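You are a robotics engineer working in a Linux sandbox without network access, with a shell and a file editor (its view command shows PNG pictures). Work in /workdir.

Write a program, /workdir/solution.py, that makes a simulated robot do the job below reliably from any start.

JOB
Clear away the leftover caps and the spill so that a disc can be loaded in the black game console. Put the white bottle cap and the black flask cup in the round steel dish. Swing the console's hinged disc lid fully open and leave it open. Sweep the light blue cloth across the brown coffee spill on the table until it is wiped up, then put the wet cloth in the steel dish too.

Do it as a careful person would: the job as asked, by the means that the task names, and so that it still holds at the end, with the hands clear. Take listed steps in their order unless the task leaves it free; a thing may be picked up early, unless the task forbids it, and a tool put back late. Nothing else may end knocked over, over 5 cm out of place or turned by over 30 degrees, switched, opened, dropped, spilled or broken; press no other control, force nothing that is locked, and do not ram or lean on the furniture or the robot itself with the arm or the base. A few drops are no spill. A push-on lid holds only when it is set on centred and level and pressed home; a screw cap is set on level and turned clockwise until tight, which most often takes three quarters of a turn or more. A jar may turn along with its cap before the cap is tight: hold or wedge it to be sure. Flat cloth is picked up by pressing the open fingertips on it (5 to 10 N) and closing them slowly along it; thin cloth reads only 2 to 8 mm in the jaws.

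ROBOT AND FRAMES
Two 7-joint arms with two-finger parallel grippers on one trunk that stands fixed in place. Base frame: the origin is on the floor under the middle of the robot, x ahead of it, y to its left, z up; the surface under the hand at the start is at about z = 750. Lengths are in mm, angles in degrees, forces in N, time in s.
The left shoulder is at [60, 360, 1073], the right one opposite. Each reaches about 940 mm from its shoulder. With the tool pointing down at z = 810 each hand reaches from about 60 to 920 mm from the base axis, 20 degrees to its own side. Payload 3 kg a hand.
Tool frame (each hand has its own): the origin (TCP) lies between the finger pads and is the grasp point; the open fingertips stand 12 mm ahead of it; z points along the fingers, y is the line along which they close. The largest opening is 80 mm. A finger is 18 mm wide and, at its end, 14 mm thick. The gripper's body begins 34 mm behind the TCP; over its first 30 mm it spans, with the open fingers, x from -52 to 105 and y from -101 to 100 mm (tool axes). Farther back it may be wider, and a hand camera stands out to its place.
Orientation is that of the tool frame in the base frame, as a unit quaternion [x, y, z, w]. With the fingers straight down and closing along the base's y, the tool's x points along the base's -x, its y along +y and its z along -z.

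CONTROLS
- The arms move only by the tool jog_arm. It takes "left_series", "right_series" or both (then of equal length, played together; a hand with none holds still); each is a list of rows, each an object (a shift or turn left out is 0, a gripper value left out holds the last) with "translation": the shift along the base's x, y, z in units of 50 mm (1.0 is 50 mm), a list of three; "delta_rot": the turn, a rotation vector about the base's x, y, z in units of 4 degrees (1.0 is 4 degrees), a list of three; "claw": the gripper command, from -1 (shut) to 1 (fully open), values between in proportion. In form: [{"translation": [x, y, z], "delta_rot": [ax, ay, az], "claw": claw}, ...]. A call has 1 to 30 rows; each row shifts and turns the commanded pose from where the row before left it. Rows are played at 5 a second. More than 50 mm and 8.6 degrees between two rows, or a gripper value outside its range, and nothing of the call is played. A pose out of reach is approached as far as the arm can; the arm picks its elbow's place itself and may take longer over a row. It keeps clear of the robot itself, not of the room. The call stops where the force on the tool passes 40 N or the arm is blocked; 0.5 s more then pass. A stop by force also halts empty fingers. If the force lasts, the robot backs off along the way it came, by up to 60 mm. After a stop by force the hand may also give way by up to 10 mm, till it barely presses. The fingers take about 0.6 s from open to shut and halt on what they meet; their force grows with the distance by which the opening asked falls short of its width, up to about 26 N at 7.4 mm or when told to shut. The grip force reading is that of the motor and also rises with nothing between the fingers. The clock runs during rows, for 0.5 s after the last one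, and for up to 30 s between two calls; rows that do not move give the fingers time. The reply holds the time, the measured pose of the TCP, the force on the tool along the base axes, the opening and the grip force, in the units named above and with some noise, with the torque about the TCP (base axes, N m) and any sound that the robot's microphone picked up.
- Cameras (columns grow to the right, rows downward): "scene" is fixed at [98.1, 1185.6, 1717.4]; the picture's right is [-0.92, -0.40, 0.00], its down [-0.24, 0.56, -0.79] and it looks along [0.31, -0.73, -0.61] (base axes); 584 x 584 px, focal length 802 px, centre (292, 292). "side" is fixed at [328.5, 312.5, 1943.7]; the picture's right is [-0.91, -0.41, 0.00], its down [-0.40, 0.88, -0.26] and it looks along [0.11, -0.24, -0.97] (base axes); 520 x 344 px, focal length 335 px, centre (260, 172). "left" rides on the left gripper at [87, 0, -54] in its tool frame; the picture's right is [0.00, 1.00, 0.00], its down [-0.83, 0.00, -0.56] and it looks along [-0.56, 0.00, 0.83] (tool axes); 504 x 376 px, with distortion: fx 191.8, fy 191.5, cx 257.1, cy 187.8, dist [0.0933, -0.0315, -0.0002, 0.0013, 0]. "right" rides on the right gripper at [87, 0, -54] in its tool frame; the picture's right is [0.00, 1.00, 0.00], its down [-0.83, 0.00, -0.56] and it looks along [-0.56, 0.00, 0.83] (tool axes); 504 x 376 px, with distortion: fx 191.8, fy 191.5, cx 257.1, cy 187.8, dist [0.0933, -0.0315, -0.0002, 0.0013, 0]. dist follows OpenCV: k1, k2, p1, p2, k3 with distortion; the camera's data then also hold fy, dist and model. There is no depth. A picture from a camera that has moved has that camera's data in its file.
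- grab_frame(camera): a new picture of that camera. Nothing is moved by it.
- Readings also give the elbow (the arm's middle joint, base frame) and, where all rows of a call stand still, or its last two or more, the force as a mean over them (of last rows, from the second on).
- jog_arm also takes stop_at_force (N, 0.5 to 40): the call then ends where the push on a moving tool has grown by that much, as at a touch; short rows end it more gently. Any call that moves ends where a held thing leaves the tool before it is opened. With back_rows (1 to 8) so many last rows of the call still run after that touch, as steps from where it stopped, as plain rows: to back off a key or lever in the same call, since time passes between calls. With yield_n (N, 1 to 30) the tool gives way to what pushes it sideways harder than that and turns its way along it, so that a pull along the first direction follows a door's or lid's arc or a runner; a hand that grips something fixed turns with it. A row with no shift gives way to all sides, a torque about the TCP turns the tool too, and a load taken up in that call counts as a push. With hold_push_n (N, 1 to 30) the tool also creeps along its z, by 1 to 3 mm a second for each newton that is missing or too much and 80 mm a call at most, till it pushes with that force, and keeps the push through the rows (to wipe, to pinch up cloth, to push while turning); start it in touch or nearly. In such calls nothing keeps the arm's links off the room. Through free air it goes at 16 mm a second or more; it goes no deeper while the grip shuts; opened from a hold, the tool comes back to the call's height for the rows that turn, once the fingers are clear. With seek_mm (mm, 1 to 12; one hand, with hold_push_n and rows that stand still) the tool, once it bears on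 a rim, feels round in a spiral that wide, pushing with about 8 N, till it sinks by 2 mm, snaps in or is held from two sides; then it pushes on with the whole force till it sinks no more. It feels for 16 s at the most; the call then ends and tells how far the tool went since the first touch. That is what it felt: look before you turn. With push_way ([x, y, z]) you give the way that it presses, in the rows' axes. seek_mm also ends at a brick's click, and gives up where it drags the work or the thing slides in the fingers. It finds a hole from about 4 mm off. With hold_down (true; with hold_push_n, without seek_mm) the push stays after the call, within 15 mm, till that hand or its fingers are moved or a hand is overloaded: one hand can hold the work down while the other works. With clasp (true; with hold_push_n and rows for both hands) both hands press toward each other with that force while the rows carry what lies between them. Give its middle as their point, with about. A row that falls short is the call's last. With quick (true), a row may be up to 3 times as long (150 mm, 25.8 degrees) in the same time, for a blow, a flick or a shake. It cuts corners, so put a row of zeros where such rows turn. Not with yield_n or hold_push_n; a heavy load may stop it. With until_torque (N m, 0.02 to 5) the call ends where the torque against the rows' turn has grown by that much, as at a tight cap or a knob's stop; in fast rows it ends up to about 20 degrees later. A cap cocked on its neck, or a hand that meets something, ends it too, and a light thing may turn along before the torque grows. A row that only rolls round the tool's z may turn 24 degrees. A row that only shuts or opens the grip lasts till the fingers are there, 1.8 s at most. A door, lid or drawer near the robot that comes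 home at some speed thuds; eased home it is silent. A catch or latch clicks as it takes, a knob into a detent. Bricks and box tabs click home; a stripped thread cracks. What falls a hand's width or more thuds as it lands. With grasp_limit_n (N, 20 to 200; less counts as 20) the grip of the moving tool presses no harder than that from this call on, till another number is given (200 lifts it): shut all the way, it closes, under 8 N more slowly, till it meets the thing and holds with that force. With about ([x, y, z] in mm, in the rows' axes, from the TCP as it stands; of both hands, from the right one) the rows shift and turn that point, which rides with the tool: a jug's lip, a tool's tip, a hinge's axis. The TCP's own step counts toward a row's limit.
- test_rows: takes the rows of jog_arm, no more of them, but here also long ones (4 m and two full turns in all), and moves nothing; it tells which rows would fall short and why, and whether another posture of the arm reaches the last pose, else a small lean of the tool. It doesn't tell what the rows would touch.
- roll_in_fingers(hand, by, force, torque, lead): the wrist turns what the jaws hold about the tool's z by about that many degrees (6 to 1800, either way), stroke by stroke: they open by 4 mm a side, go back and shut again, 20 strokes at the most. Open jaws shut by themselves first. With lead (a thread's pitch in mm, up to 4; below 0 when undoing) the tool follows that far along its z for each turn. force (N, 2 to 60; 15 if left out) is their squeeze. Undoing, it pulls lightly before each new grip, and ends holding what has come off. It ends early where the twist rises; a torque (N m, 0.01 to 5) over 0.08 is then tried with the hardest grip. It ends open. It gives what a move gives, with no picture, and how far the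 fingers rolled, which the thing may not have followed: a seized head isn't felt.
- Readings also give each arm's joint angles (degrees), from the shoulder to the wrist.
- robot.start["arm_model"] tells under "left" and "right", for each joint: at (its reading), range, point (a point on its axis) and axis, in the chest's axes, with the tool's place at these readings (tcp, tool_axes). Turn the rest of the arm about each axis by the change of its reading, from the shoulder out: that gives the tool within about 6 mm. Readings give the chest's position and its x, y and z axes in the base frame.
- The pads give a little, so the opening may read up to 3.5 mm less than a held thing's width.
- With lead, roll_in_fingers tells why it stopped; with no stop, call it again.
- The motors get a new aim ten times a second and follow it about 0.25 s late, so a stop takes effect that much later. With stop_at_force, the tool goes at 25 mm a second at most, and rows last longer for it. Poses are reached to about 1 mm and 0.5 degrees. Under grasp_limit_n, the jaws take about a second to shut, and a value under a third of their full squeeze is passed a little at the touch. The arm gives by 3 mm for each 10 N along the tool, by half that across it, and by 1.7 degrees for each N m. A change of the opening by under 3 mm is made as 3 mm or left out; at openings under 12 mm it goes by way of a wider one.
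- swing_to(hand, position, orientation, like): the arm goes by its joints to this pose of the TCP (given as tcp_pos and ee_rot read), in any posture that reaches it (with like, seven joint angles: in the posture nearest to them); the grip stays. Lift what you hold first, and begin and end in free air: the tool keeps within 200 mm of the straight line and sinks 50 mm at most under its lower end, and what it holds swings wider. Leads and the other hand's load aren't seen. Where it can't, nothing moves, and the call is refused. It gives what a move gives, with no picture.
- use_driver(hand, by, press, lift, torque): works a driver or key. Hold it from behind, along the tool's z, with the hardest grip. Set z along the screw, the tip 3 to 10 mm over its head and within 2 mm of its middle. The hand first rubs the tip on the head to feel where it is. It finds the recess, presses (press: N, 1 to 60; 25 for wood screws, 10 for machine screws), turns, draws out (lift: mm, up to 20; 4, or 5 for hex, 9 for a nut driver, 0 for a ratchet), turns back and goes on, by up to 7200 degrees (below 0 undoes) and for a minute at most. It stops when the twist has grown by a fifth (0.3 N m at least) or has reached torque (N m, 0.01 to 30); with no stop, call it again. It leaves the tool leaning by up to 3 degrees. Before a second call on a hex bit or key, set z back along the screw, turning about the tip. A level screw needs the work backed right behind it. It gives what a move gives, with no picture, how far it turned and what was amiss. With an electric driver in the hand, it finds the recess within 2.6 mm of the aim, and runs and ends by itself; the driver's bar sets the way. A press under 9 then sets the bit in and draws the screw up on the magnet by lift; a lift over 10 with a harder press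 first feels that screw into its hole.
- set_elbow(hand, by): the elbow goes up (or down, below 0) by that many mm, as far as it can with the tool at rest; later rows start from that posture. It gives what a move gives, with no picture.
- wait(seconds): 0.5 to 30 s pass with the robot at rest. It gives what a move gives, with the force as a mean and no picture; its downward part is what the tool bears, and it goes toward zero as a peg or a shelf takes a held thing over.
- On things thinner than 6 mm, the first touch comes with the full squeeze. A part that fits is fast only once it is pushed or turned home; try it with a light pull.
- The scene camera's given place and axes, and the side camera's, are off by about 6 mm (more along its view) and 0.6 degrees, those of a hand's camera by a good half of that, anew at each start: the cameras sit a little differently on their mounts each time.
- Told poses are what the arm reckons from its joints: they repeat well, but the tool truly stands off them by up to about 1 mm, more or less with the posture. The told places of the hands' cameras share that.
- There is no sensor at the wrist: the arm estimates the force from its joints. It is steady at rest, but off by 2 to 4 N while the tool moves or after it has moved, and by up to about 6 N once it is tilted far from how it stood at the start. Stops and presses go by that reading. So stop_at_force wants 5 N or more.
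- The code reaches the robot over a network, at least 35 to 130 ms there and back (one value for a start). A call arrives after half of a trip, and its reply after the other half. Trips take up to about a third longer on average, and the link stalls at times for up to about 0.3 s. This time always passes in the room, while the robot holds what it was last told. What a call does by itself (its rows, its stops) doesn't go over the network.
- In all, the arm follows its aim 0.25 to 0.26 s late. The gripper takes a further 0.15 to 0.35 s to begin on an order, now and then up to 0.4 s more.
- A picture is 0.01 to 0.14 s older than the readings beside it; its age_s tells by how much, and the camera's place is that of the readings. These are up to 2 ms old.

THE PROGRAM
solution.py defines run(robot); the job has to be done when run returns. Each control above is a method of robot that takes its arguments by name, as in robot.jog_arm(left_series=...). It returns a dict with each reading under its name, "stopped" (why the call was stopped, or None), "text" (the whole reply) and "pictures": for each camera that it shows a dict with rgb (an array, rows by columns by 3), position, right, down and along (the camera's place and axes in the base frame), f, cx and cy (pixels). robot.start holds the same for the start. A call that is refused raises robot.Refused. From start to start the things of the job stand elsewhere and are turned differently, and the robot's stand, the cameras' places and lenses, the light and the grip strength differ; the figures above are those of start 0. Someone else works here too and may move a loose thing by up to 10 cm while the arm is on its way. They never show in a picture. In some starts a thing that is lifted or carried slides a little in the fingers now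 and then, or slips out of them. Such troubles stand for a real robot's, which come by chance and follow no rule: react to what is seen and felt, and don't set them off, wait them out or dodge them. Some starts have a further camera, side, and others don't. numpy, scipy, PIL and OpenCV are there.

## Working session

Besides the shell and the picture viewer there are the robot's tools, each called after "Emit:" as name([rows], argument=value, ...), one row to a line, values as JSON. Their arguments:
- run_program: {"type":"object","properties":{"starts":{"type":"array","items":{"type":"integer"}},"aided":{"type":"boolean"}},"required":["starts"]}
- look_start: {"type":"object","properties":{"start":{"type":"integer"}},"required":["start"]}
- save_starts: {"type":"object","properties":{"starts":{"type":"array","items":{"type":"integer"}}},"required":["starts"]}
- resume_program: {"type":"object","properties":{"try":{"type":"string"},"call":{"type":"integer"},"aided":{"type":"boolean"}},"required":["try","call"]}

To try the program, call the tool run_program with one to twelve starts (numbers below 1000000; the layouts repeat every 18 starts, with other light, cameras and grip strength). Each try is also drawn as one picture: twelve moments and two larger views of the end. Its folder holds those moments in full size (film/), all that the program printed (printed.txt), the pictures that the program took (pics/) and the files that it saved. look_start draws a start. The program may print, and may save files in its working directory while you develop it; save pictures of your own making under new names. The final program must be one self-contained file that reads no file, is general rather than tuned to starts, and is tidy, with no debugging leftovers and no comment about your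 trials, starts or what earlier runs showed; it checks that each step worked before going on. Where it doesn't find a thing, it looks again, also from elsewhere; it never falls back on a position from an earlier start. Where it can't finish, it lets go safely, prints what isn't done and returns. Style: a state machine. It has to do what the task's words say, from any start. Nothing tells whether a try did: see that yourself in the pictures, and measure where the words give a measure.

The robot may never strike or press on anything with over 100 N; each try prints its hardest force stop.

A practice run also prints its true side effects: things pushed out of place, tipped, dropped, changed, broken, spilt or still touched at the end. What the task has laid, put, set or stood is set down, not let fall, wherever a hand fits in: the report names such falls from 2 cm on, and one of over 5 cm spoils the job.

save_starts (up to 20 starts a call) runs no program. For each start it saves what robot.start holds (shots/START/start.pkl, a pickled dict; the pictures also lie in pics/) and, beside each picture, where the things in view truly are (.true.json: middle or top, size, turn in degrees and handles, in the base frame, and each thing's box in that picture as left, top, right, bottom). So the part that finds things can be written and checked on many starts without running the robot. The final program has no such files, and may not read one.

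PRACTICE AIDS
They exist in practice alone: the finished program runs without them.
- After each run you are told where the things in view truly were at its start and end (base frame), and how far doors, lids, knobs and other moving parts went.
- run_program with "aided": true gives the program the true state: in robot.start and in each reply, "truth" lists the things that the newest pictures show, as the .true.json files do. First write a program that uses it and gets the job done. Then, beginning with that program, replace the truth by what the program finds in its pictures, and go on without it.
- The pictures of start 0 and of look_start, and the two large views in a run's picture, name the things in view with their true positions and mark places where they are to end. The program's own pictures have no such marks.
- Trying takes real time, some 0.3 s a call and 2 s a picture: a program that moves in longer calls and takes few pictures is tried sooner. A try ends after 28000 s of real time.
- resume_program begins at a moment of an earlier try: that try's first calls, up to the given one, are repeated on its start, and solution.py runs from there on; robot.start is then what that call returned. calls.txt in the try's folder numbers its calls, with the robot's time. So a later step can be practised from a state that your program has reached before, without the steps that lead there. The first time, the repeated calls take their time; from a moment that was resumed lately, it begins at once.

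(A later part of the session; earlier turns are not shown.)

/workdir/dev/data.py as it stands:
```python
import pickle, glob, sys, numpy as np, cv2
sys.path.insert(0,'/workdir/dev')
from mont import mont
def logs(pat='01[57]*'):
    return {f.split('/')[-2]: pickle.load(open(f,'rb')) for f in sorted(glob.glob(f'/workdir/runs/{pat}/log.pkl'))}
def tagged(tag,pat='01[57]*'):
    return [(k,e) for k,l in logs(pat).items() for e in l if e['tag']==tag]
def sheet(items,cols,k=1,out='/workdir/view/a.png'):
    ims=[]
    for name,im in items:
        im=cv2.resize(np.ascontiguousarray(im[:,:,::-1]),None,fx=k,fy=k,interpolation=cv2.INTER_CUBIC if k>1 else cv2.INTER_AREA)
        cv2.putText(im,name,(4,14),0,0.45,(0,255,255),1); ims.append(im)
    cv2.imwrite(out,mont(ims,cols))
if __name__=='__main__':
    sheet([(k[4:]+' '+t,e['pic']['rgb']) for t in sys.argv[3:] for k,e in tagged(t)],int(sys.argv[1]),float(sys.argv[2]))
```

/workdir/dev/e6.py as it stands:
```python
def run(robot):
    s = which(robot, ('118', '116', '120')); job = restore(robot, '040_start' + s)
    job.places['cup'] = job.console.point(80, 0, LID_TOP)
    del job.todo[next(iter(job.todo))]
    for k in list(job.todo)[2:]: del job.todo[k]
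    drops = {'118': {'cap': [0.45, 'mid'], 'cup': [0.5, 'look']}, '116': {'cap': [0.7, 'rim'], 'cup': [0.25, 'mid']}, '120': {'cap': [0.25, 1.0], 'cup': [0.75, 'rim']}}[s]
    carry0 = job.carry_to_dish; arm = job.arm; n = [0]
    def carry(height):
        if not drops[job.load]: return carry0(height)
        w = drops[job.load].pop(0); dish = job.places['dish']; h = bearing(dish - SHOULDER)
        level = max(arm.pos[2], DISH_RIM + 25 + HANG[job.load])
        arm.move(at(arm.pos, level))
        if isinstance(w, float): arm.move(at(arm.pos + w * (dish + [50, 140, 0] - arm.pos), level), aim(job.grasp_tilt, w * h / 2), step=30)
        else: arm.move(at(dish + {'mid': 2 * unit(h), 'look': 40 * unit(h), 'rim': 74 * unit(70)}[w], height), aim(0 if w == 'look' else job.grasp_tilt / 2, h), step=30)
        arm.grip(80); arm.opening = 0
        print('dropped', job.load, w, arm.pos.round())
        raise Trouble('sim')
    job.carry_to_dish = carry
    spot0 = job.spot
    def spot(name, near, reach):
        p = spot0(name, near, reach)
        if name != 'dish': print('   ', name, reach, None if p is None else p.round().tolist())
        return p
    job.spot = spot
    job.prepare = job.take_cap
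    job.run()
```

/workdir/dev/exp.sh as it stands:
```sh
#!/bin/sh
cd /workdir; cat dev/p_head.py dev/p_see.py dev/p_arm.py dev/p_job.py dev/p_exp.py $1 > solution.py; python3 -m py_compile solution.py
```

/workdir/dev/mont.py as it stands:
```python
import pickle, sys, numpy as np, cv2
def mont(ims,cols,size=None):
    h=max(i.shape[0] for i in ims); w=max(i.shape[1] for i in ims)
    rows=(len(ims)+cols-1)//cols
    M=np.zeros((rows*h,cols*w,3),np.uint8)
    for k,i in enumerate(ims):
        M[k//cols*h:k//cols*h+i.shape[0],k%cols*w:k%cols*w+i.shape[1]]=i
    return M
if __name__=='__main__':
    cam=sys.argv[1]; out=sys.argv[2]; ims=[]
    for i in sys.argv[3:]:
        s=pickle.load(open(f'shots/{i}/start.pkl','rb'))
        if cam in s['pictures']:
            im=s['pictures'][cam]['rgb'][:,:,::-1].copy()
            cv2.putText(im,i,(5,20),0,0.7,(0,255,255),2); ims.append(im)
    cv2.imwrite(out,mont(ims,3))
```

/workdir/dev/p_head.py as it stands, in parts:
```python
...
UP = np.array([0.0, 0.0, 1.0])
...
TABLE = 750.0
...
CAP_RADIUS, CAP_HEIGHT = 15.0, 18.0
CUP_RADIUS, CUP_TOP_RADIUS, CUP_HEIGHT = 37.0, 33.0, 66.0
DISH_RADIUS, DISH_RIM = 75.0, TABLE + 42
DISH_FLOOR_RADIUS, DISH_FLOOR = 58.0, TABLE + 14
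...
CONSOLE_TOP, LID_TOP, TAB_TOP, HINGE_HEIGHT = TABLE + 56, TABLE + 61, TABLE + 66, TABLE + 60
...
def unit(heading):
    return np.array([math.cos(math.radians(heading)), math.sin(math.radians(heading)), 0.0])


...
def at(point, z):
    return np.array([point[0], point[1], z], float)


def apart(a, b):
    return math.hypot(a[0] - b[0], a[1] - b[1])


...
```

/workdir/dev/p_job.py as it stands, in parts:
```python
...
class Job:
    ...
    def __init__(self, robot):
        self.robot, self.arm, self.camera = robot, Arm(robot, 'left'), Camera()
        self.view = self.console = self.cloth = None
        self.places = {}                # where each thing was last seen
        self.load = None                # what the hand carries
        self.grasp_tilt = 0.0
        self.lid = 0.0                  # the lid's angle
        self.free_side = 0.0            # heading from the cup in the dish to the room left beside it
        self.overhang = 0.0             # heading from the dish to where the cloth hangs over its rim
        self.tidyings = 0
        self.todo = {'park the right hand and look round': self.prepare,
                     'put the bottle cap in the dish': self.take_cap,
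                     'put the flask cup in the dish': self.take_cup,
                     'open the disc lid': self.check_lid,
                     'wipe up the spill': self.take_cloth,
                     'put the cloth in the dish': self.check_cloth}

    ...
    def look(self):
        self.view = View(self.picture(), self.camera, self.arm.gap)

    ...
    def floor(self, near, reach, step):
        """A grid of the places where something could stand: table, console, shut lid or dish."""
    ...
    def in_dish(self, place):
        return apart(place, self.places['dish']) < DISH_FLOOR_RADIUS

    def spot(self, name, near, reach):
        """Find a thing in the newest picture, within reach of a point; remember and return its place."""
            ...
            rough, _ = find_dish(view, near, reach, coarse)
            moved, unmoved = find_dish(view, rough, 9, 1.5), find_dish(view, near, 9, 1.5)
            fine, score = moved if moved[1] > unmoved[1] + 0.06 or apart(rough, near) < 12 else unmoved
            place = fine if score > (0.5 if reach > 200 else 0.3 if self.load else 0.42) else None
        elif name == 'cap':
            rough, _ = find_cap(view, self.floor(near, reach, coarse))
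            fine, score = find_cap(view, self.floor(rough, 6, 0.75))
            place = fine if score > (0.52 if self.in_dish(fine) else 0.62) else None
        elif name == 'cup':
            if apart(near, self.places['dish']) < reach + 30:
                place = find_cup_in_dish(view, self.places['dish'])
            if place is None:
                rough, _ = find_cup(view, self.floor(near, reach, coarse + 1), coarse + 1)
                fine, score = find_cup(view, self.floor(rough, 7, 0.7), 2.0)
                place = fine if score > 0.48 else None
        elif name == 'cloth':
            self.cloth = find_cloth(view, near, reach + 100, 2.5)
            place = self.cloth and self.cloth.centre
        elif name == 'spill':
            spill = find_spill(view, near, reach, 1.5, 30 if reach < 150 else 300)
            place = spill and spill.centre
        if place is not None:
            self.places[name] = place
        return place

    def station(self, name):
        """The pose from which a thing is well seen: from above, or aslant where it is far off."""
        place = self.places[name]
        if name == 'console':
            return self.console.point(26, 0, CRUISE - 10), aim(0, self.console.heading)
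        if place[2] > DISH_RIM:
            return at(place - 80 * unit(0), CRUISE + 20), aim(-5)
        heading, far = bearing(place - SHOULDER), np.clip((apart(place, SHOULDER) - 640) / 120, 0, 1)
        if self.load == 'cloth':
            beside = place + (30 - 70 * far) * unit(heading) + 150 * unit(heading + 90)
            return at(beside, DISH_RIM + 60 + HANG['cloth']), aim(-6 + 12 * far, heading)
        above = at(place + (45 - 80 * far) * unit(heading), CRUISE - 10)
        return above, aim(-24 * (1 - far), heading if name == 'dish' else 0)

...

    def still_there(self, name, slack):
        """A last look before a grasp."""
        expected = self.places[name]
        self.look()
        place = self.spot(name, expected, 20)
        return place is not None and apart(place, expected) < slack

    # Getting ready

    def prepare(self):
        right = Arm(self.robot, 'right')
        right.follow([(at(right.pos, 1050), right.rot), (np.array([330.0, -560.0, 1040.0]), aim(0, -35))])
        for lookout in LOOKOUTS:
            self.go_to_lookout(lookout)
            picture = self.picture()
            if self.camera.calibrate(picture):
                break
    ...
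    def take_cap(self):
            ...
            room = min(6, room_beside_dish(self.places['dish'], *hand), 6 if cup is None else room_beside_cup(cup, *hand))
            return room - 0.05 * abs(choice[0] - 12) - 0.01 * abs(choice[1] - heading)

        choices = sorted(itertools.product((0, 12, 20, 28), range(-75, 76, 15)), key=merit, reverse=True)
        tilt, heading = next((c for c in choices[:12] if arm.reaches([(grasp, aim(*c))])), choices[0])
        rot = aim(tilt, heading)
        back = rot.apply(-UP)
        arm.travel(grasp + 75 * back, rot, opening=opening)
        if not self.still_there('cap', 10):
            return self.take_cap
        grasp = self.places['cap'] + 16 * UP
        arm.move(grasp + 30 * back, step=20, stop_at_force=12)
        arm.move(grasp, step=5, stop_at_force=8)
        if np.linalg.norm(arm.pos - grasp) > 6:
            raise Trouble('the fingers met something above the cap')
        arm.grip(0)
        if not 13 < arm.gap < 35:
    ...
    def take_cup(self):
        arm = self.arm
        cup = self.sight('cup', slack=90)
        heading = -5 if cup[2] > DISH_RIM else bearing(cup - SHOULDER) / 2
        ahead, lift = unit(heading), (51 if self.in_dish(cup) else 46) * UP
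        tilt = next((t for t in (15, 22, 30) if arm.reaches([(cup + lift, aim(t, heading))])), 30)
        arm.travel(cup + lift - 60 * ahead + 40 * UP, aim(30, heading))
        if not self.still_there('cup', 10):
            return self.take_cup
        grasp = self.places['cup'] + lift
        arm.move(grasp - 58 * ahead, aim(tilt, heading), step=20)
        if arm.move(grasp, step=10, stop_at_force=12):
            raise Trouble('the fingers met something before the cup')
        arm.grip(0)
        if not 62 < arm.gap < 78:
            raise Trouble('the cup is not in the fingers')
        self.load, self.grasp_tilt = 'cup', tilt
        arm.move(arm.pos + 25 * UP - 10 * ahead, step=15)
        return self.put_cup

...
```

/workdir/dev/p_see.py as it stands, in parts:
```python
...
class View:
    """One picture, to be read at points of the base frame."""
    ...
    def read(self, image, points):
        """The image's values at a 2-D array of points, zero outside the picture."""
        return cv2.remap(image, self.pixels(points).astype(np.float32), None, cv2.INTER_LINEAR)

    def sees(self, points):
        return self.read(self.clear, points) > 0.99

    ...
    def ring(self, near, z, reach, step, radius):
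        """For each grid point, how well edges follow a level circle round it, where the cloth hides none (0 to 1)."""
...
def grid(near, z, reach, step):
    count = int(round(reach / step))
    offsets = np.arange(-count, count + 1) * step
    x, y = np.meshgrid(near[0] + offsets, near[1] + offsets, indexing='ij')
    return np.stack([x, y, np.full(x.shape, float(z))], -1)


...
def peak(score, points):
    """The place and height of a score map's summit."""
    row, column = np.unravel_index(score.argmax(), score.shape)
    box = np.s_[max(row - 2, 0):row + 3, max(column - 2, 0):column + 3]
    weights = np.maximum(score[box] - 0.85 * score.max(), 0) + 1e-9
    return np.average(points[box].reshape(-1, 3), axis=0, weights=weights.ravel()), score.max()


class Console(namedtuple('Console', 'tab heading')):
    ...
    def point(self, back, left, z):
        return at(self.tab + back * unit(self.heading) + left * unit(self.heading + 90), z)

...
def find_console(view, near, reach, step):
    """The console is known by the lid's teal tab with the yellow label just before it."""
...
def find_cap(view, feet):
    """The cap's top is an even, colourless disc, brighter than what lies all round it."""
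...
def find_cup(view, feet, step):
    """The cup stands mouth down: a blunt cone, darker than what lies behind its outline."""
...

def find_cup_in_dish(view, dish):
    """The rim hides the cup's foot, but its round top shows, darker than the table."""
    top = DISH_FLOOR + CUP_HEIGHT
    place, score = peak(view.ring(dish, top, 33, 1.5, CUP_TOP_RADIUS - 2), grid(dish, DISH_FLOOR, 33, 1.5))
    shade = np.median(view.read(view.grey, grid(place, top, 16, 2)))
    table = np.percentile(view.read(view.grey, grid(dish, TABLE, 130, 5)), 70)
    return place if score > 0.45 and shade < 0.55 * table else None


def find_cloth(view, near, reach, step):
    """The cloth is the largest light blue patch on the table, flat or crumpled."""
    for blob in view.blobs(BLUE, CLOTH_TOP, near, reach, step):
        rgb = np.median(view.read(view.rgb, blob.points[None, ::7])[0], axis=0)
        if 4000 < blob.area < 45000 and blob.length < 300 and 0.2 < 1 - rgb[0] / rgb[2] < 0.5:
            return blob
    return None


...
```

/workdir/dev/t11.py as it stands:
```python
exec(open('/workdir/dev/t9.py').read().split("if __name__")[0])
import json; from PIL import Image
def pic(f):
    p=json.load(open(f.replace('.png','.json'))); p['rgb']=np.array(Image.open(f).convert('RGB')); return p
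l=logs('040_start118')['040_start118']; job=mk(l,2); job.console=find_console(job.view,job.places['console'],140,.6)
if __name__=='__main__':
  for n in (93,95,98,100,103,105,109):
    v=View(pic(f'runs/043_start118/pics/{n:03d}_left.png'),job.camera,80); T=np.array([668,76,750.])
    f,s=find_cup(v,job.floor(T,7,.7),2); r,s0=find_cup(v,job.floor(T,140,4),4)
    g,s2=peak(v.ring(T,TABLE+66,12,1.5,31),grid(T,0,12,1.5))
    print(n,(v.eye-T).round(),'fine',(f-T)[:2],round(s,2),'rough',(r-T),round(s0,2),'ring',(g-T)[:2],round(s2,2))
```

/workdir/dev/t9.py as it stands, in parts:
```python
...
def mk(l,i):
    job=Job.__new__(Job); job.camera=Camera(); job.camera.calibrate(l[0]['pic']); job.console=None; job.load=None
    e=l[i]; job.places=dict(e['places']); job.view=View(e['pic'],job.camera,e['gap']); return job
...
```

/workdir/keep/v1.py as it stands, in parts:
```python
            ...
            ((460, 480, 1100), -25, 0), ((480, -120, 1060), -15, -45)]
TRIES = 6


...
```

```bash
cd /workdir && cat > dev/t12.py <<'E'
exec(open('/workdir/dev/t11.py').read().split("\nif __name__")[0])
def top(view,feet,step,R=31):
    near=feet.mean((0,1)); reach=(len(feet)//2)*step
    score=sum(view.ring(near,z+CUP_HEIGHT,reach,step,R)*(feet[...,2]==z) for z in np.unique(feet[...,2]))
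    return score
def dark(view,p):
    rgb=np.median(view.read(view.rgb,grid(p,p[2]+CUP_HEIGHT,16,2)).reshape(-1,3),axis=0)
    return rgb.mean()/np.percentile(view.grey,80), np.ptp(rgb)
from collections import defaultdict
R=defaultdict(list)
for k,l in {**logs('01[89]*'),**logs('039*'),**logs('040*')}.items():
    if not l or l[0]['tag']!='prepare': continue
    job=mk(l,2); con=find_console(job.view,job.places['console'],140,.6)
    if con is None: continue
    job.console=con; T=con.point(105,17,LID_TOP); gone=False
    for i,e in enumerate(l):
        if e['tag'].startswith('put_cup'): gone=True
        if k[-3:]=='109' and i>8: break
        if e['tag'] not in ('prepare','take_cup/sight','take_cup/still_there','take_cap/sight','check_lid','wipe','take_cloth/sight'): continue
        v=job.view=View(e['pic'],job.camera,e['gap']); job.places=dict(l[2]['places'])
        near,reach=(T,140) if e['tag'].startswith('take_c') and not gone else (e['pos']+[70,0,0],360)
        if 'still' in e['tag']: reach=20
        feet=job.floor(near,reach,3.); r,s0=peak(top(v,feet,3.),feet); feet=job.floor(r,7.5,1.5); f,s=peak(top(v,feet,1.5),feet)
        o,so=find_cup(v,job.floor(f,7,.7),2)
        if gone: R[e['tag']+' gone'].append([apart(f,job.places['dish']),0,s0,s,*dark(v,f),0,0,so])
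        else: R[e['tag']].append([*(f-T)[:2],s0,s,*dark(v,f),*(o-T)[:2],so])
np.set_printoptions(precision=2)
for t,r in R.items():
    r=np.array(r); print(t,len(r)); print(np.percentile(r,[0,15,50,85,100],axis=0))
    if 'gone' in t: print('far from dish',r[r[:,0]>60][:,[2,3,4,5,8]].max(0,initial=0), (r[:,0]>60).sum())
E
python3 dev/t12.py
```

```text
prepare 19
[[-635.   -336.72    0.43    0.39    0.13    0.98 -637.67 -341.9    -0.04]
 [-471.14 -177.08    0.44    0.4     0.17    1.45 -464.45 -180.4    -0.02]
 [-125.78  -51.22    0.5     0.48    0.51    2.31 -123.94  -47.39    0.15]
 [ -73.93    2.73    0.53    0.56    0.64    4.63  -80.39    1.48    0.21]
 [ -69.87   34.52    0.58    0.58    1.68   12.76  -76.21   28.19    0.25]]
take_cap/sight 32
[[-144.   -144.      0.      0.      0.      0.   -151.   -150.3     0.  ]
 [-144.   -144.      0.      0.      0.      0.   -151.   -143.17    0.01]
 [  -4.12   -0.23    0.58    0.71    0.41    0.84   -1.03   -0.32    0.78]
 [  -2.15    0.12    0.6     0.73    0.43    4.49    0.89    0.09    0.81]
 [  -1.51    0.53    0.61    0.75    0.44    6.5     1.41    0.35    0.83]]
take_cup/sight 18
[[-43.17  -3.06   0.52   0.49   0.13   0.15 -45.46  -7.7    0.12]
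 [-43.06  -2.09   0.54   0.51   0.14   0.47 -39.    -4.08   0.12]
 [-41.21  -1.26   0.55   0.52   0.16   1.14 -35.04  -3.08   0.14]
 [-39.79  -0.6    0.56   0.54   0.19   2.5  -33.44  -1.89   0.15]
 [ -0.96   0.31   0.58   0.73   0.44   4.98   2.6    0.12   0.73]]
take_cup/still_there 18
[[-16.87  -0.79   0.48   0.52   0.62   0.82 -10.36  -0.27   0.76]
 [-10.42  -0.31   0.5    0.58   0.63   1.07  -4.39   0.06   0.9 ]
 [  2.5    0.01   0.52   0.63   0.67   2.43  -2.98   0.46   0.94]
 [  6.35   1.64   0.56   0.67   0.7    4.03   0.02   1.1    0.94]
 [ 11.96   2.01   0.57   0.68   0.72   5.53   5.19   1.54   0.94]]
check_lid gone 34
[[481.69   0.     0.5    0.38   0.79   2.14   0.     0.    -0.01]
 [501.2    0.     0.53   0.41   0.92   3.56   0.     0.    -0.01]
 [536.7    0.     0.55   0.44   1.     4.56   0.     0.     0.02]
 [559.84   0.     0.56   0.47   1.03   5.27   0.     0.     0.05]
 [576.85   0.     0.58   0.47   1.08   6.29   0.     0.     0.07]]
far from dish [0.58 0.47 1.08 6.29 0.07] 34
take_cloth/sight gone 34
[[ 26.82   0.     0.34   0.26   0.08   0.17   0.     0.     0.1 ]
 [ 57.07   0.     0.45   0.41   0.13   1.16   0.     0.     0.14]
 [576.94   0.     0.48   0.47   0.43   5.48   0.     0.     0.16]
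 [771.2    0.     0.59   0.57   0.46  10.52   0.     0.     0.31]
 [872.49   0.     0.68   0.77   0.57  49.45   0.     0.     0.72]]
far from dish [ 0.62  0.58  0.57 49.45  0.34] 28
wipe gone 17
[[ 30.84   0.     0.33   0.23   0.08   0.43   0.     0.     0.05]
 [ 51.43   0.     0.46   0.4    0.1    0.68   0.     0.     0.21]
 [ 69.89   0.     0.49   0.43   0.21   1.32   0.     0.     0.28]
 [430.83   0.     0.58   0.49   0.41   4.9    0.     0.     0.31]
 [522.14   0.     0.65   0.7    1.22  14.72   0.     0.     0.74]]
far from dish [ 0.51  0.47  1.22 14.72  0.32] 11
```

```bash
cd /workdir && python3 - <<'E'
def sub(f,a,b):
    s=open(f).read(); assert s.count(a)==1,(f,a,s.count(a)); open(f,'w').write(s.replace(a,b))
def cut(f,a,b,new):
    s=open(f).read(); i=s.index(a); j=s.index(b,i); open(f,'w').write(s[:i]+new+s[j:])
cut('dev/p_see.py','def find_cup_in_dish','def find_cloth(','''def find_cup_top(view, near, reach, step):
    """Seen from above, the cup is a dark disc at its own height over what it stands on."""
    top = near[2] + CUP_HEIGHT
    shade = ndimage.uniform_filter(view.read(view.grey, grid(near, top, reach, step)), int(30 / step))
    dark = shade < 0.55 * np.percentile(view.grey, 80)
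    return peak(view.ring(near, top, reach, step, CUP_TOP_RADIUS - 2) * dark, grid(near, near[2], reach, step))


''')
J='dev/p_job.py'
cut(J,"        elif name == 'cup':","        elif name == 'cloth':",'''        elif name == 'cup':
            place = next((fine for (fine, score), least in self.cup_candidates(near, reach, coarse) if score > least), None)
''')
sub(J,"    def station(self",'''    def cup_candidates(self, near, reach, coarse):
        """The best fits, each with the score it needs: by its top in the dish or on the table, else by its outline."""
        view, dish = self.view, self.places['dish']
        if apart(near, dish) < reach + 30:
            yield find_cup_top(view, at(dish, DISH_FLOOR), 33, 1.5), 0.5
        rough, _ = find_cup_top(view, at(near, TABLE), reach, coarse)
        yield find_cup_top(view, rough, 9, 1.5), 0.66
        rough, _ = find_cup(view, self.floor(near, reach, coarse + 1), coarse + 1)
        yield find_cup(view, self.floor(rough, 7, 0.7), 2.0), 0.48

    def station(self''')
cut(J,"    def still_there(","    # Getting ready",'''    def still_there(self, name, slack):
        expected = self.places[name]
        self.look()
        place = self.spot(name, expected, 20)
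        return place is not None and apart(place, expected) < slack

    def ready_to_grasp(self, name):
        """A last look; a thing that does not show from so near is trusted when sighted twice in one place."""
        expected, doubted = self.places[name], self.doubted
        sure = self.still_there(name, 10)
        self.doubted = None if sure else expected
        if not sure:
            self.places[name] = expected
        return sure or (doubted is not None and apart(doubted, expected) < 5)

''')
sub(J,"self.still_there('cap', 10)","self.ready_to_grasp('cap')")
sub(J,"self.still_there('cup', 10)","self.ready_to_grasp('cup')")
sub(J,"        self.load = None                # what","        self.doubted = None             # a place that the last look before a grasp did not confirm\n        self.load = None                # what")
sub(J,'''        ahead, lift = unit(heading), (51 if self.in_dish(cup) else 46) * UP
''','''        over_rim = DISH_RIM + 19 - cup[2] if apart(cup, self.places['dish']) < 190 else 0
        ahead, lift = unit(heading), max(46, over_rim) * UP
''')
E
cat > dev/t13.py <<'E'
exec(open('/workdir/dev/t11.py').read().split("\nif __name__")[0])
job.places['dish']=np.array([390,-88,0.])
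for n in (93,95,98,100,103,105,109):
    job.view=View(pic(f'runs/043_start118/pics/{n:03d}_left.png'),job.camera,80); T=np.array([668,76,750.])
    print(n,[((p-T).round().tolist(),round(float(s),2)) for (p,s),_ in job.cup_candidates(T+[20,30,0],140 if n in(93,109) else 360,3.)])
from collections import defaultdict
R=defaultdict(list)
for k,l in {**logs('01[89]*'),**logs('039*'),**logs('040*')}.items():
    if not l or l[0]['tag']!='prepare': continue
    job=mk(l,2); job.console=con=find_console(job.view,job.places['console'],140,.6)
    if con is None: continue
    T=con.point(105,17,LID_TOP); gone=False
    for i,e in enumerate(l):
        gone|=e['tag'].startswith('put_cup')
        if (k[-3:]=='109' and i>8) or i==0 or (gone and e['tag']!='put_cup/sight'): continue
        job.view=View(e['pic'],job.camera,e['gap']); job.places=dict(e['places']); d=job.places['dish']
        if e['gap']<70 or 'cap/still' in e['tag']: continue
        near,reach=(d,40) if gone else (T,20) if 'still' in e['tag'] else (e['pos']+[70,0,0],360)
        c=[s for (p,s),_ in job.cup_candidates(near,reach,3. if reach>40 else 1.5)]
        R[e['tag']].append(([0]+c)[-3:])
np.set_printoptions(precision=2)
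for t,r in R.items(): r=np.array(r); print(t,len(r),r.min(0),r.max(0))
E
python3 dev/t13.py
```

```text
93 [([-0.0, -2.0, 0.0], 0.82), ([12.0, -0.0, -0.0], 0.44)]
95 [([-245.0, -135.0, 14.0], 0.09), ([-1.0, -1.0, 0.0], 0.83), ([-0.0, -2.0, 0.0], 0.48)]
98 [([-286.0, -177.0, 14.0], 0.14), ([20.0, 128.0, -0.0], 0.46), ([22.0, 125.0, -0.0], 0.26)]
100 [([-310.0, -196.0, 14.0], 0.0), ([-58.0, -19.0, 0.0], 0.6), ([9.0, -113.0, -0.0], 0.41)]
103 [([-306.0, -156.0, 14.0], 0.31), ([-56.0, -28.0, 0.0], 0.64), ([-49.0, -24.0, 0.0], 0.31)]
105 [([-310.0, -196.0, 14.0], 0.0), ([-2.0, 3.0, -0.0], 0.56), ([14.0, -19.0, 0.0], 0.38)]
109 [([-1.0, -1.0, 0.0], 0.81), ([-3.0, -4.0, 0.0], 0.47)]
prepare/sight 38 [0.   0.26 0.21] [0.42 0.64 0.84]
take_cap/sight 32 [0.   0.27 0.29] [0.48 0.64 0.83]
put_cap/sight 18 [0.15 0.   0.31] [0.44 0.51 0.45]
take_cup/sight 18 [0.   0.47 0.72] [0.   0.56 0.79]
take_cup/still_there 18 [0.   0.36 0.91] [0.   0.42 0.94]
put_cup/sight 17 [0.62 0.52 0.36] [0.75 0.67 0.54]
take_cap/sight/search 1 [0.34 0.3  0.36] [0.34 0.3  0.36]
```

```bash
cd /workdir && cat > dev/ed.py <<'E'
def sub(f,a,b):
    s=open(f).read(); assert s.count(a)==1,(f,a,s.count(a)); open(f,'w').write(s.replace(a,b))
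def cut(f,a,b,new):
    s=open(f).read(); i=s.index(a); j=s.index(b,i); open(f,'w').write(s[:i]+new+s[j:])
J,S,A,H=('/workdir/dev/p_%s.py'%n for n in ('job','see','arm','head'))
E
python3 - <<'E'
exec(open('/workdir/dev/ed.py').read())
cut(J,"        elif name == 'cup':","        elif name == 'cloth':",'''        elif name == 'cup':
            place = self.spot_cup(near, reach, coarse)
''')
cut(J,"    def cup_candidates(","    def station(self",'''    def spot_cup(self, near, reach, coarse):
        """The cup is known by its outline or, on the table and in the dish, by its top."""
        view, dish = self.view, self.places['dish']
        rough, _ = find_cup(view, self.floor(near, reach, coarse + 1), coarse + 1)
        fits = [(*find_cup(view, self.floor(rough, 7, 0.7), 2.0), 0.48)]
        rough, _ = find_cup_top(view, at(near, TABLE), reach, coarse)
        fits.append((*find_cup_top(view, rough, 9, 1.5), 0.68))
        if apart(near, dish) < reach + 30:
            fits.append((*find_cup_top(view, at(dish, DISH_FLOOR), 33, 1.5), 0.5))
        place, score, least = max(fits, key=lambda fit: fit[1] - fit[2])
        return place if score > least else None

''')
s=open('dev/e6.py').read().replace("'118': {'cap': [0.45, 'mid']","'118': {'cap': []").replace("if name != 'dish':","if name != 'dish' and (p is not None or reach < 300):")
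s=s.replace("def run(robot):","TRIES = 6\ndef run(robot):")
open('dev/e6.py','w').write(s)
E
dev/exp.sh dev/e6.py
```

```text
(no output)
```

Emit:
resume_program(try="040_start118", call=9)

```text
start 118: the program ran to its end; ended at 166 s after 95 calls; force stops 0; side effects: flask cup was let fall 4 cm into its place; picture: runs/044_start118/film.png
truly, at the start (base frame, mm): bottle cap middle [800.0, 120.0, 819.0], turned -90.0 degrees; steel parts dish middle [390.0, -88.0, 771.0], turned 173.0 degrees; flask cup middle [870.0, 170.0, 844.0], turned -90.0 degrees; disc lid middle [846.0, 153.0, 809.0], turned to -0.0 degrees (shut 0.0, open 100.0); microfibre cloth middle [400.0, 378.0, 753.0], its own corners [[304.0, 461.0, 754.0], [316.0, 283.0, 753.0], [495.0, 295.0, 755.0], [484.0, 474.0, 753.0]], 100% lying open; right thumb stick middle [607.0, 591.0, 791.0], turned to 0.0 degrees (shut 0.0, open 20.0); right stick dome middle [607.0, 591.0, 778.0], turned to -0.0 degrees (shut 0.0, open 20.0); number four button middle [582.0, 606.0, 779.0], slid to -0.0 (shut 0.0, open 2.0); number three button middle [582.0, 625.0, 779.0], slid to -0.0 (shut 0.0, open 2.0); video lead middle [712.0, 351.0, 754.0]; hook pick middle [595.0, -105.0, 758.0], turned 1.0 degrees; link button middle [606.0, 635.0, 779.0], slid to -0.0 (shut 0.0, open 2.0); small usb plug middle [676.0, 548.0, 754.0], turned 175.0 degrees; number two button middle [582.0, 644.0, 779.0], slid to -0.0 (shut 0.0, open 2.0); wooden toothpick middle [565.0, -152.0, 751.0], turned 13.0 degrees; cotton bud middle [570.0, -58.0, 752.0], turned 17.0 degrees
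truly, at the end (base frame, mm): bottle cap middle [435.0, -75.0, 773.0], turned -96.0 degrees; steel parts dish middle [390.0, -88.0, 771.0], turned 173.0 degrees; flask cup middle [373.0, -71.0, 801.0], turned -119.0 degrees; disc lid middle [846.0, 153.0, 809.0], turned to -0.0 degrees (shut 0.0, open 100.0); microfibre cloth middle [400.0, 378.0, 753.0], its own corners [[304.0, 461.0, 754.0], [316.0, 283.0, 753.0], [495.0, 295.0, 755.0], [484.0, 474.0, 753.0]], 100% lying open; flowered mug middle [609.0, -670.0, 802.0], turned -132.0 degrees; pocket torch middle [524.0, 86.0, 759.0], turned -90.0 degrees; console video plug middle [615.0, 197.0, 755.0], turned -140.0 degrees
truly, parts that move: disc lid turns from 0 (shut) to 100 (open) degrees: -0 at the start, -0 to -0 on the way, -0 at the end; right thumb stick turns from 0 (shut) to 20 (open) degrees: 0 at the start, 0 to 0 on the way, 0 at the end; right stick dome turns from 0 (shut) to 20 (open) degrees: -0 at the start, -0 to -0 on the way, -0 at the end; number four button slides from 0 (shut) to 2 (open) mm: -0 at the start, -0 to -0 on the way, -0 at the end; number three button slides from 0 (shut) to 2 (open) mm: -0 at the start, -0 to -0 on the way, -0 at the end; link button slides from 0 (shut) to 2 (open) mm: -0 at the start, -0 to -0 on the way, -0 at the end; number two button slides from 0 (shut) to 2 (open) mm: -0 at the start, -0 to -0 on the way, -0 at the end; console power button slides from 0 (shut) to 2 (open) mm: -0 at the start, -0 to -0 on the way, -0 at the end
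restored 040_start118 3 take_cap/sight 0.41
    cap 140 [800.0, 119.0, 811.0]
    cup 160 [872.0, 169.0, 811.0]
    cap 20 [801.0, 120.0, 811.0]
    cap 70 [431.0, -84.0, 764.0]
    cup 140 [873.0, 169.0, 811.0]
    cup 20 [868.0, 169.0, 811.0]
dropped cup 0.5 [649. 110. 881.]
put_cup: sim
    cup 140 [571.0, 99.0, 750.0]
    cup 20 [588.0, 96.0, 750.0]
    cup 140 [574.0, 100.0, 750.0]
    cup 20 [585.0, 95.0, 750.0]
dropped cup look [ 415. -124.  877.]
put_cup: sim
    cup 140 None
take_cup: the cup is nowhere to be seen
    cup 140 None
take_cup: the cup is nowhere to be seen
    cup 140 None
take_cup: the cup is nowhere to be seen
Not done: put the flask cup in the dish
```

Emit:
resume_program(try="040_start116", call=9)

```text
start 116: the program ran to its end; ended at 119 s after 82 calls; force stops 0; side effects: alcohol/cap was dropped, not set down; bottle cap was let fall 8 cm into its place; picture: runs/045_start116/film.png
truly, at the start (base frame, mm): bottle cap middle [750.0, 170.0, 819.0], turned -90.0 degrees; steel parts dish middle [357.0, -162.0, 771.0], turned -171.0 degrees; flask cup middle [820.0, 220.0, 844.0], turned -90.0 degrees; disc lid middle [796.0, 203.0, 809.0], turned to -0.0 degrees (shut 0.0, open 100.0); microfibre cloth middle [350.0, 428.0, 753.0], its own corners [[254.0, 511.0, 754.0], [266.0, 333.0, 753.0], [445.0, 345.0, 755.0], [434.0, 524.0, 753.0]], 100% lying open; alcohol bottle middle [527.0, -238.0, 846.0], turned -38.0 degrees; hook pick middle [545.0, -55.0, 758.0], turned 1.0 degrees; wooden toothpick middle [515.0, -102.0, 751.0], turned 13.0 degrees; cotton bud middle [520.0, -8.0, 752.0], turned 17.0 degrees; small glass dish middle [575.0, -145.0, 767.0], turned -90.0 degrees; torch button middle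 [495.0, 120.0, 770.0], slid to -0.0 (shut 0.0, open 2.0); pocket torch middle [495.0, 135.0, 760.0], turned -90.0 degrees; monitor screen middle [890.0, 570.0, 988.0], turned to -0.0 degrees (shut -3.0, open 12.0); video lead middle [662.0, 402.0, 754.0]; right thumb stick middle [557.0, 641.0, 791.0], turned to 0.0 degrees (shut 0.0, open 20.0); right stick dome middle [557.0, 641.0, 778.0], turned to -0.0 degrees (shut 0.0, open 20.0)
truly, at the end (base frame, mm): 
truly, parts that move: disc lid turns from 0 (shut) to 100 (open) degrees: -0 at the start, -0 to -0 on the way, -0 at the end; torch button slides from 0 (shut) to 2 (open) mm: -0 at the start, -0 to -0 on the way, -0 at the end; monitor screen turns from -3 (shut) to 12 (open) degrees: -0 at the start, -0 to -0 on the way, -0 at the end; right thumb stick turns from 0 (shut) to 20 (open) degrees: 0 at the start, 0 to 0 on the way, 0 at the end; right stick dome turns from 0 (shut) to 20 (open) degrees: -0 at the start, -0 to -0 on the way, -0 at the end; number four button slides from 0 (shut) to 2 (open) mm: -0 at the start, -0 to -0 on the way, -0 at the end; blue case lid turns from 0 (shut) to 178 (open) degrees: -0 at the start, -0 to -0 on the way, -0 at the end; console power button slides from 0 (shut) to 2 (open) mm: -0 at the start, -0 to -0 on the way, -0 at the end
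restored 040_start116 3 take_cap/sight 0.72
    cap 140 [751.0, 171.0, 811.0]
    cup 160 [823.0, 220.0, 811.0]
    cap 20 [752.0, 172.0, 811.0]
dropped cap 0.7 [510.  36. 861.]
put_cap: sim
    cap 140 None
take_cap: the cap is nowhere to be seen
    cap 140 None
take_cap: the cap is nowhere to be seen
    cap 140 None
take_cap: the cap is nowhere to be seen
    cap 140 None
take_cap: the cap is nowhere to be seen
    cap 140 None
take_cap: the cap is nowhere to be seen
Not done: put the bottle cap in the dish; put the flask cup in the dish
```

Emit:
resume_program(try="040_start120", call=9)

```text
start 120: the program ran to its end; ended at 153 s after 92 calls; force stops 1, the hardest at 40 N; side effects: flask/cap was dropped, not set down; flask cup was let fall 7 cm into its place; picture: runs/046_start120/film.png
truly, at the start (base frame, mm): bottle cap middle [750.0, 170.0, 819.0], turned -90.0 degrees; steel parts dish middle [305.0, -27.0, 771.0], turned -156.0 degrees; flask cup middle [820.0, 220.0, 844.0], turned -90.0 degrees; disc lid middle [796.0, 203.0, 809.0], turned to -0.0 degrees (shut 0.0, open 100.0); microfibre cloth middle [350.0, 428.0, 753.0], its own corners [[254.0, 511.0, 754.0], [266.0, 333.0, 753.0], [445.0, 345.0, 755.0], [434.0, 524.0, 753.0]], 100% lying open; right thumb stick middle [557.0, 641.0, 791.0], turned to 0.0 degrees (shut 0.0, open 20.0); console video plug middle [565.0, 247.0, 755.0], turned -140.0 degrees; right stick dome middle [557.0, 641.0, 778.0], turned to -0.0 degrees (shut 0.0, open 20.0); hook pick middle [545.0, -55.0, 758.0], turned 1.0 degrees; video lead middle [662.0, 402.0, 754.0]; number four button middle [532.0, 656.0, 779.0], slid to -0.0 (shut 0.0, open 2.0); cotton bud middle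 [520.0, -8.0, 752.0], turned 17.0 degrees
truly, at the end (base frame, mm): bottle cap middle [345.0, -25.0, 773.0], turned -122.0 degrees; steel parts dish middle [305.0, -27.0, 771.0], turned -156.0 degrees; flask cup middle [354.0, 192.0, 783.0], turned -70.0 degrees; disc lid middle [796.0, 203.0, 809.0], turned to -0.0 degrees (shut 0.0, open 100.0); microfibre cloth middle [350.0, 428.0, 753.0], its own corners [[254.0, 511.0, 754.0], [266.0, 333.0, 753.0], [445.0, 345.0, 755.0], [434.0, 524.0, 753.0]], 100% lying open; flowered mug middle [559.0, -620.0, 802.0], turned -131.0 degrees; torch button middle [496.0, 121.0, 770.0], slid to -0.0 (shut 0.0, open 2.0); pocket torch middle [497.0, 135.0, 760.0], turned -93.0 degrees; console video plug middle [565.0, 247.0, 755.0], turned -140.0 degrees; alcohol bottle middle [589.0, -279.0, 846.0], turned 42.0 degrees; cotton bud middle [520.0, -8.0, 752.0], turned 17.0 degrees
truly, parts that move: disc lid turns from 0 (shut) to 100 (open) degrees: -0 at the start, -0 to -0 on the way, -0 at the end; right thumb stick turns from 0 (shut) to 20 (open) degrees: 0 at the start, 0 to 0 on the way, 0 at the end; right stick dome turns from 0 (shut) to 20 (open) degrees: -0 at the start, -0 to -0 on the way, -0 at the end; number four button slides from 0 (shut) to 2 (open) mm: -0 at the start, -0 to -0 on the way, -0 at the end; console power button slides from 0 (shut) to 2 (open) mm: -0 at the start, -0 to -0 on the way, -0 at the end; power strip switch turns from -12 (shut) to 12 (open) degrees: 12 at the start, 12 to 12 on the way, 12 at the end; torch button slides from 0 (shut) to 2 (open) mm: -0 at the start, -0 to -0 on the way, -0 at the end; monitor power button slides from 0 (shut) to 2 (open) mm: -0 at the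 start, -0 to -0 on the way, -0 at the end
restored 040_start120 3 take_cap/sight 0.3
    cap 140 [750.0, 171.0, 811.0]
    cup 160 [819.0, 220.0, 811.0]
    cap 20 [751.0, 171.0, 811.0]
dropped cap 0.25 [646. 155. 861.]
put_cap: sim
    cap 140 [646.0, 153.0, 750.0]
    cup 160 None
    cap 20 [647.0, 153.0, 750.0]
dropped cap 1.0 [357. 113. 833.]
put_cap: sim
    cap 140 [397.0, 126.0, 750.0]
    cup 160 None
    cap 20 [398.0, 125.0, 750.0]
    cap 70 [346.0, -25.0, 764.0]
    cup 140 [821.0, 220.0, 811.0]
    cup 20 [818.0, 220.0, 811.0]
dropped cup 0.75 [469. 140. 881.]
put_cup: sim
    cup 140 [354.0, 193.0, 750.0]
    cup 140 [353.0, 190.0, 750.0]
take_cup: the left hand did not get to [295.0, 206.0, 836.0]
    cup 140 [355.0, 190.0, 750.0]
take_cup: the left hand did not get to [297.0, 206.0, 836.0]
    cup 140 [354.0, 190.0, 750.0]
take_cup: the left hand did not get to [296.0, 206.0, 836.0]
    cup 140 [354.0, 190.0, 750.0]
take_cup: the left hand did not get to [297.0, 206.0, 836.0]
    cup 140 [354.0, 190.0, 750.0]
take_cup: the left hand did not get to [296.0, 206.0, 836.0]
Not done: put the flask cup in the dish
```

```bash
cd /workdir && cat > dev/sh.py <<'E'
import sys; sys.path.insert(0,'/workdir/dev')
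from data import *
from PIL import Image
items=[]
for a in sys.argv[1:]:
    r,idx=a.split(':'); fs=sorted(glob.glob(f'/workdir/runs/{r}*/pics/*left.png'))
    items+=[(r+' '+fs[int(i)].split('/')[-1][:3],np.array(Image.open(fs[int(i)]).convert('RGB'))) for i in idx.split(',')]
sheet(items,3,1)
E
for r in 044 045 046; do ls runs/$r*/pics/*left.png | wc -l; done; python3 dev/sh.py 044:8,9,12,13,14 045:3,4 046:-1
```

```text
29
33
17
```

View /workdir/view/a.png

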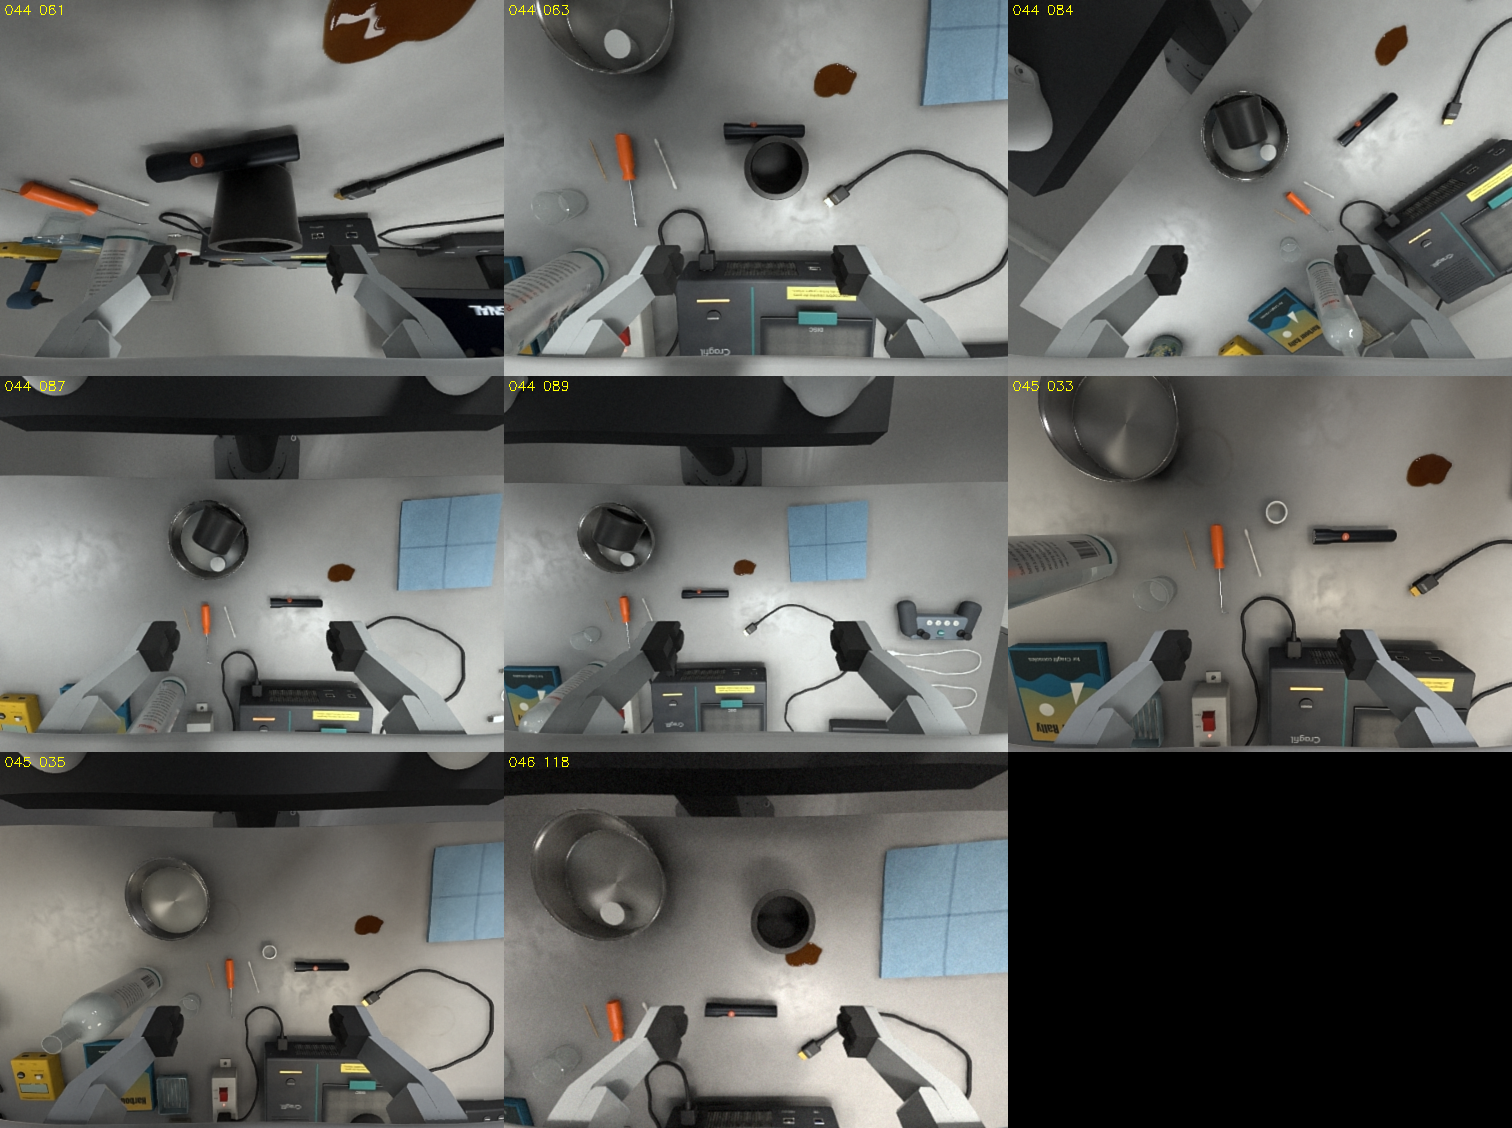

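```bash
cd /workdir
cat > dev/t14.py <<'E'
exec(open('/workdir/dev/t11.py').read().split("\nif __name__")[0])
def find_tumbled_cap(view, feet):
    points = feet + CAP_HEIGHT * UP
    spokes = [unit(angle) for angle in range(0, 360, 20)]
    inner = np.array([np.max([view.read(view.log, points + r * s) for r in (7, 10, 12, 14)], axis=0) for s in spokes])
    outer = np.array([view.read(view.log, points + 20 * s) for s in spokes])
    score = np.tanh((inner - outer) / 0.3).mean(0) - 2 * inner.std(0)
    rgb = view.read(view.rgb, points)
    score *= (rgb.min(2) > 0.8 * rgb.max(2)) & view.sees(points)
    return peak(score, feet)
def lying(view,dish):
    points = grid(dish, DISH_FLOOR + 50, 56, 2)
    shade = ndimage.uniform_filter(view.read(view.grey, points), 22)[11:-11,11:-11]/np.percentile(view.read(view.grey, grid(dish, TABLE, 130, 5)), 70)
    return peak(1-shade, points[11:-11,11:-11])
if __name__=='__main__':
  l=logs('040_start116')['040_start116']; job=mk(l,2)
  for n in (33,35,37,39):
    f=f'runs/045_start116/pics/{n:03d}_left.png'
    if not glob.glob(f): continue
    v=View(pic(f),job.camera,80); p,s=find_tumbled_cap(v,grid([510,36],TABLE,140,1.5)); print(n,p,s, find_cap(v,grid(p,TABLE,4,1))[1])
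  l=logs('040_start118')['040_start118']; job=mk(l,2)
  for f in sorted(glob.glob('runs/044_start118/pics/*left.png'))[11:14]:
    v=View(pic(f),job.camera,80); print(f,lying(v,[390,-88]))
  A=[];B=[];C=[]
  for k,l in {**logs('01[89]*'),**logs('039*'),**logs('040*')}.items():
    if not l or l[0]['tag']!='prepare': continue
    for i,e in enumerate(l):
        if e['tag'] in('prepare/sight','put_cap/sight','put_cup/sight') and e['found'].get('dish') is not None and e['gap']>75:
            j=mk(l,i); (C if 'cup' in e['tag'] else B).append(round(float(lying(j.view,e['found']['dish'])[1]),2))
        if e['tag'] in('prepare','prepare/sight','wipe') and i<3 or e['tag']=='wipe':
            j=mk(l,i); j.console=find_console(mk(l,2).view,l[2]['places']['console'],140,.6); D=l[2]['places']['dish']; T=j.console.tab
            feet=j.floor(T-[200,100,0],200,2.); 
            for _ in range(2):
                p,s=find_tumbled_cap(j.view,feet)
            A.append((round(float(s),2),k[-3:],i,(p-T).round().tolist(),round(apart(p,D))))
  print(sorted(B),sorted(C)); print(*sorted(A)[::-1][:22],sep='\n')
E
python3 dev/t14.py
```

```text
33 [462.8  27.7 750. ] 0.80380964 0.62031597
35 [463.9  26.9 750. ] 0.6182305 0.39951983
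runs/044_start118/pics/082_left.png (array([358., -86., 814.]), np.float32(0.76155937))
runs/044_start118/pics/084_left.png (array([357.9, -82. , 814. ]), np.float32(0.6755384))
runs/044_start118/pics/087_left.png (array([357.9, -66. , 814. ]), np.float32(0.65183556))Traceback (most recent call last):
  File "/workdir/dev/t14.py", line 31, in <module>
    j=mk(l,i); j.console=find_console(mk(l,2).view,l[2]['places']['console'],140,.6); D=l[2]['places']['dish']; T=j.console.tab
                                                                                        ~~~~~~~~~~~~~~^^^^^^^^
KeyError: 'dish'
```

```bash
cd /workdir && sed -i "s/if not l or l\[0\]\['tag'\]!='prepare': continue/if not l or l[0]['tag']!='prepare' or 'dish' not in l[2]['places']: continue/" dev/t14.py && python3 dev/t14.py | tail -23
```

```text
33 [462.8  27.7 750. ] 0.80380964 0.62031597
35 [463.9  26.9 750. ] 0.6182305 0.39951983
runs/044_start118/pics/082_left.png (array([358., -86., 814.]), np.float32(0.76155937))
runs/044_start118/pics/084_left.png (array([357.9, -82. , 814. ]), np.float32(0.6755384))
runs/044_start118/pics/087_left.png (array([357.9, -66. , 814. ]), np.float32(0.65183556))Traceback (most recent call last):
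  File "/workdir/dev/t14.py", line 31, in <module>
    j=mk(l,i); j.console=find_console(mk(l,2).view,l[2]['places']['console'],140,.6); D=l[2]['places']['dish']; T=j.console.tab
                                                                                                                  ^^^^^^^^^^^^^
AttributeError: 'NoneType' object has no attribute 'tab'
```

```bash
cd /workdir && sed -i "s/; T=j.console.tab/; T=l[2]['places']['console']/" dev/t14.py && python3 dev/t14.py | tail -23
```

```text
[0.33, 0.34, 0.34, 0.34, 0.34, 0.35, 0.35, 0.35, 0.35, 0.35, 0.36, 0.36, 0.36, 0.36, 0.36, 0.36, 0.36, 0.36, 0.36, 0.37, 0.37, 0.37, 0.37, 0.37, 0.37, 0.37, 0.37, 0.38, 0.38, 0.38, 0.38, 0.38, 0.39, 0.39, 0.4, 0.4, 0.4, 0.4, 0.41, 0.41, 0.42] [0.71, 0.73, 0.73, 0.73, 0.73, 0.73, 0.73, 0.74, 0.74, 0.74, 0.74, 0.74, 0.74, 0.74, 0.74, 0.74, 0.75, 0.75, 0.75, 0.76]
(0.94, '115', 16, [-351.0, -194.0, -53.0], 42)
(0.92, '110', 16, [-366.0, -254.0, -53.0], 42)
(0.91, '113', 16, [-381.0, -112.0, -53.0], 42)
(0.9, '120', 16, [-365.0, -228.0, -53.0], 44)
(0.89, '105', 16, [-350.0, -159.0, -53.0], 44)
(0.88, '114', 16, [-355.0, -209.0, -53.0], 46)
(0.87, '109', 22, [-357.0, -274.0, -53.0], 44)
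(0.86, '111', 16, [-354.0, -134.0, -53.0], 44)
(0.86, '107', 1, [-312.0, -246.0, -53.0], 42)
(0.86, '100', 1, [-339.0, -214.0, -53.0], 41)
(0.85, '118', 1, [-343.0, -216.0, -53.0], 41)
(0.85, '115', 1, [-359.0, -179.0, -53.0], 42)
(0.85, '105', 1, [-356.0, -151.0, -53.0], 42)
(0.84, '114', 1, [-365.0, -197.0, -53.0], 41)
(0.84, '113', 1, [-385.0, -100.0, -53.0], 42)
(0.84, '111', 1, [-359.0, -124.0, -53.0], 42)
(0.84, '104', 1, [-374.0, -164.0, -53.0], 41)
(0.84, '102', 16, [-361.0, -226.0, -53.0], 46)
(0.82, '119', 1, [-328.0, -275.0, -53.0], 40)
(0.81, '104', 16, [-363.0, -186.0, -53.0], 45)
(0.81, '100', 16, [-335.0, -239.0, -53.0], 35)
(0.8, '120', 1, [-376.0, -207.0, -53.0], 41)
```

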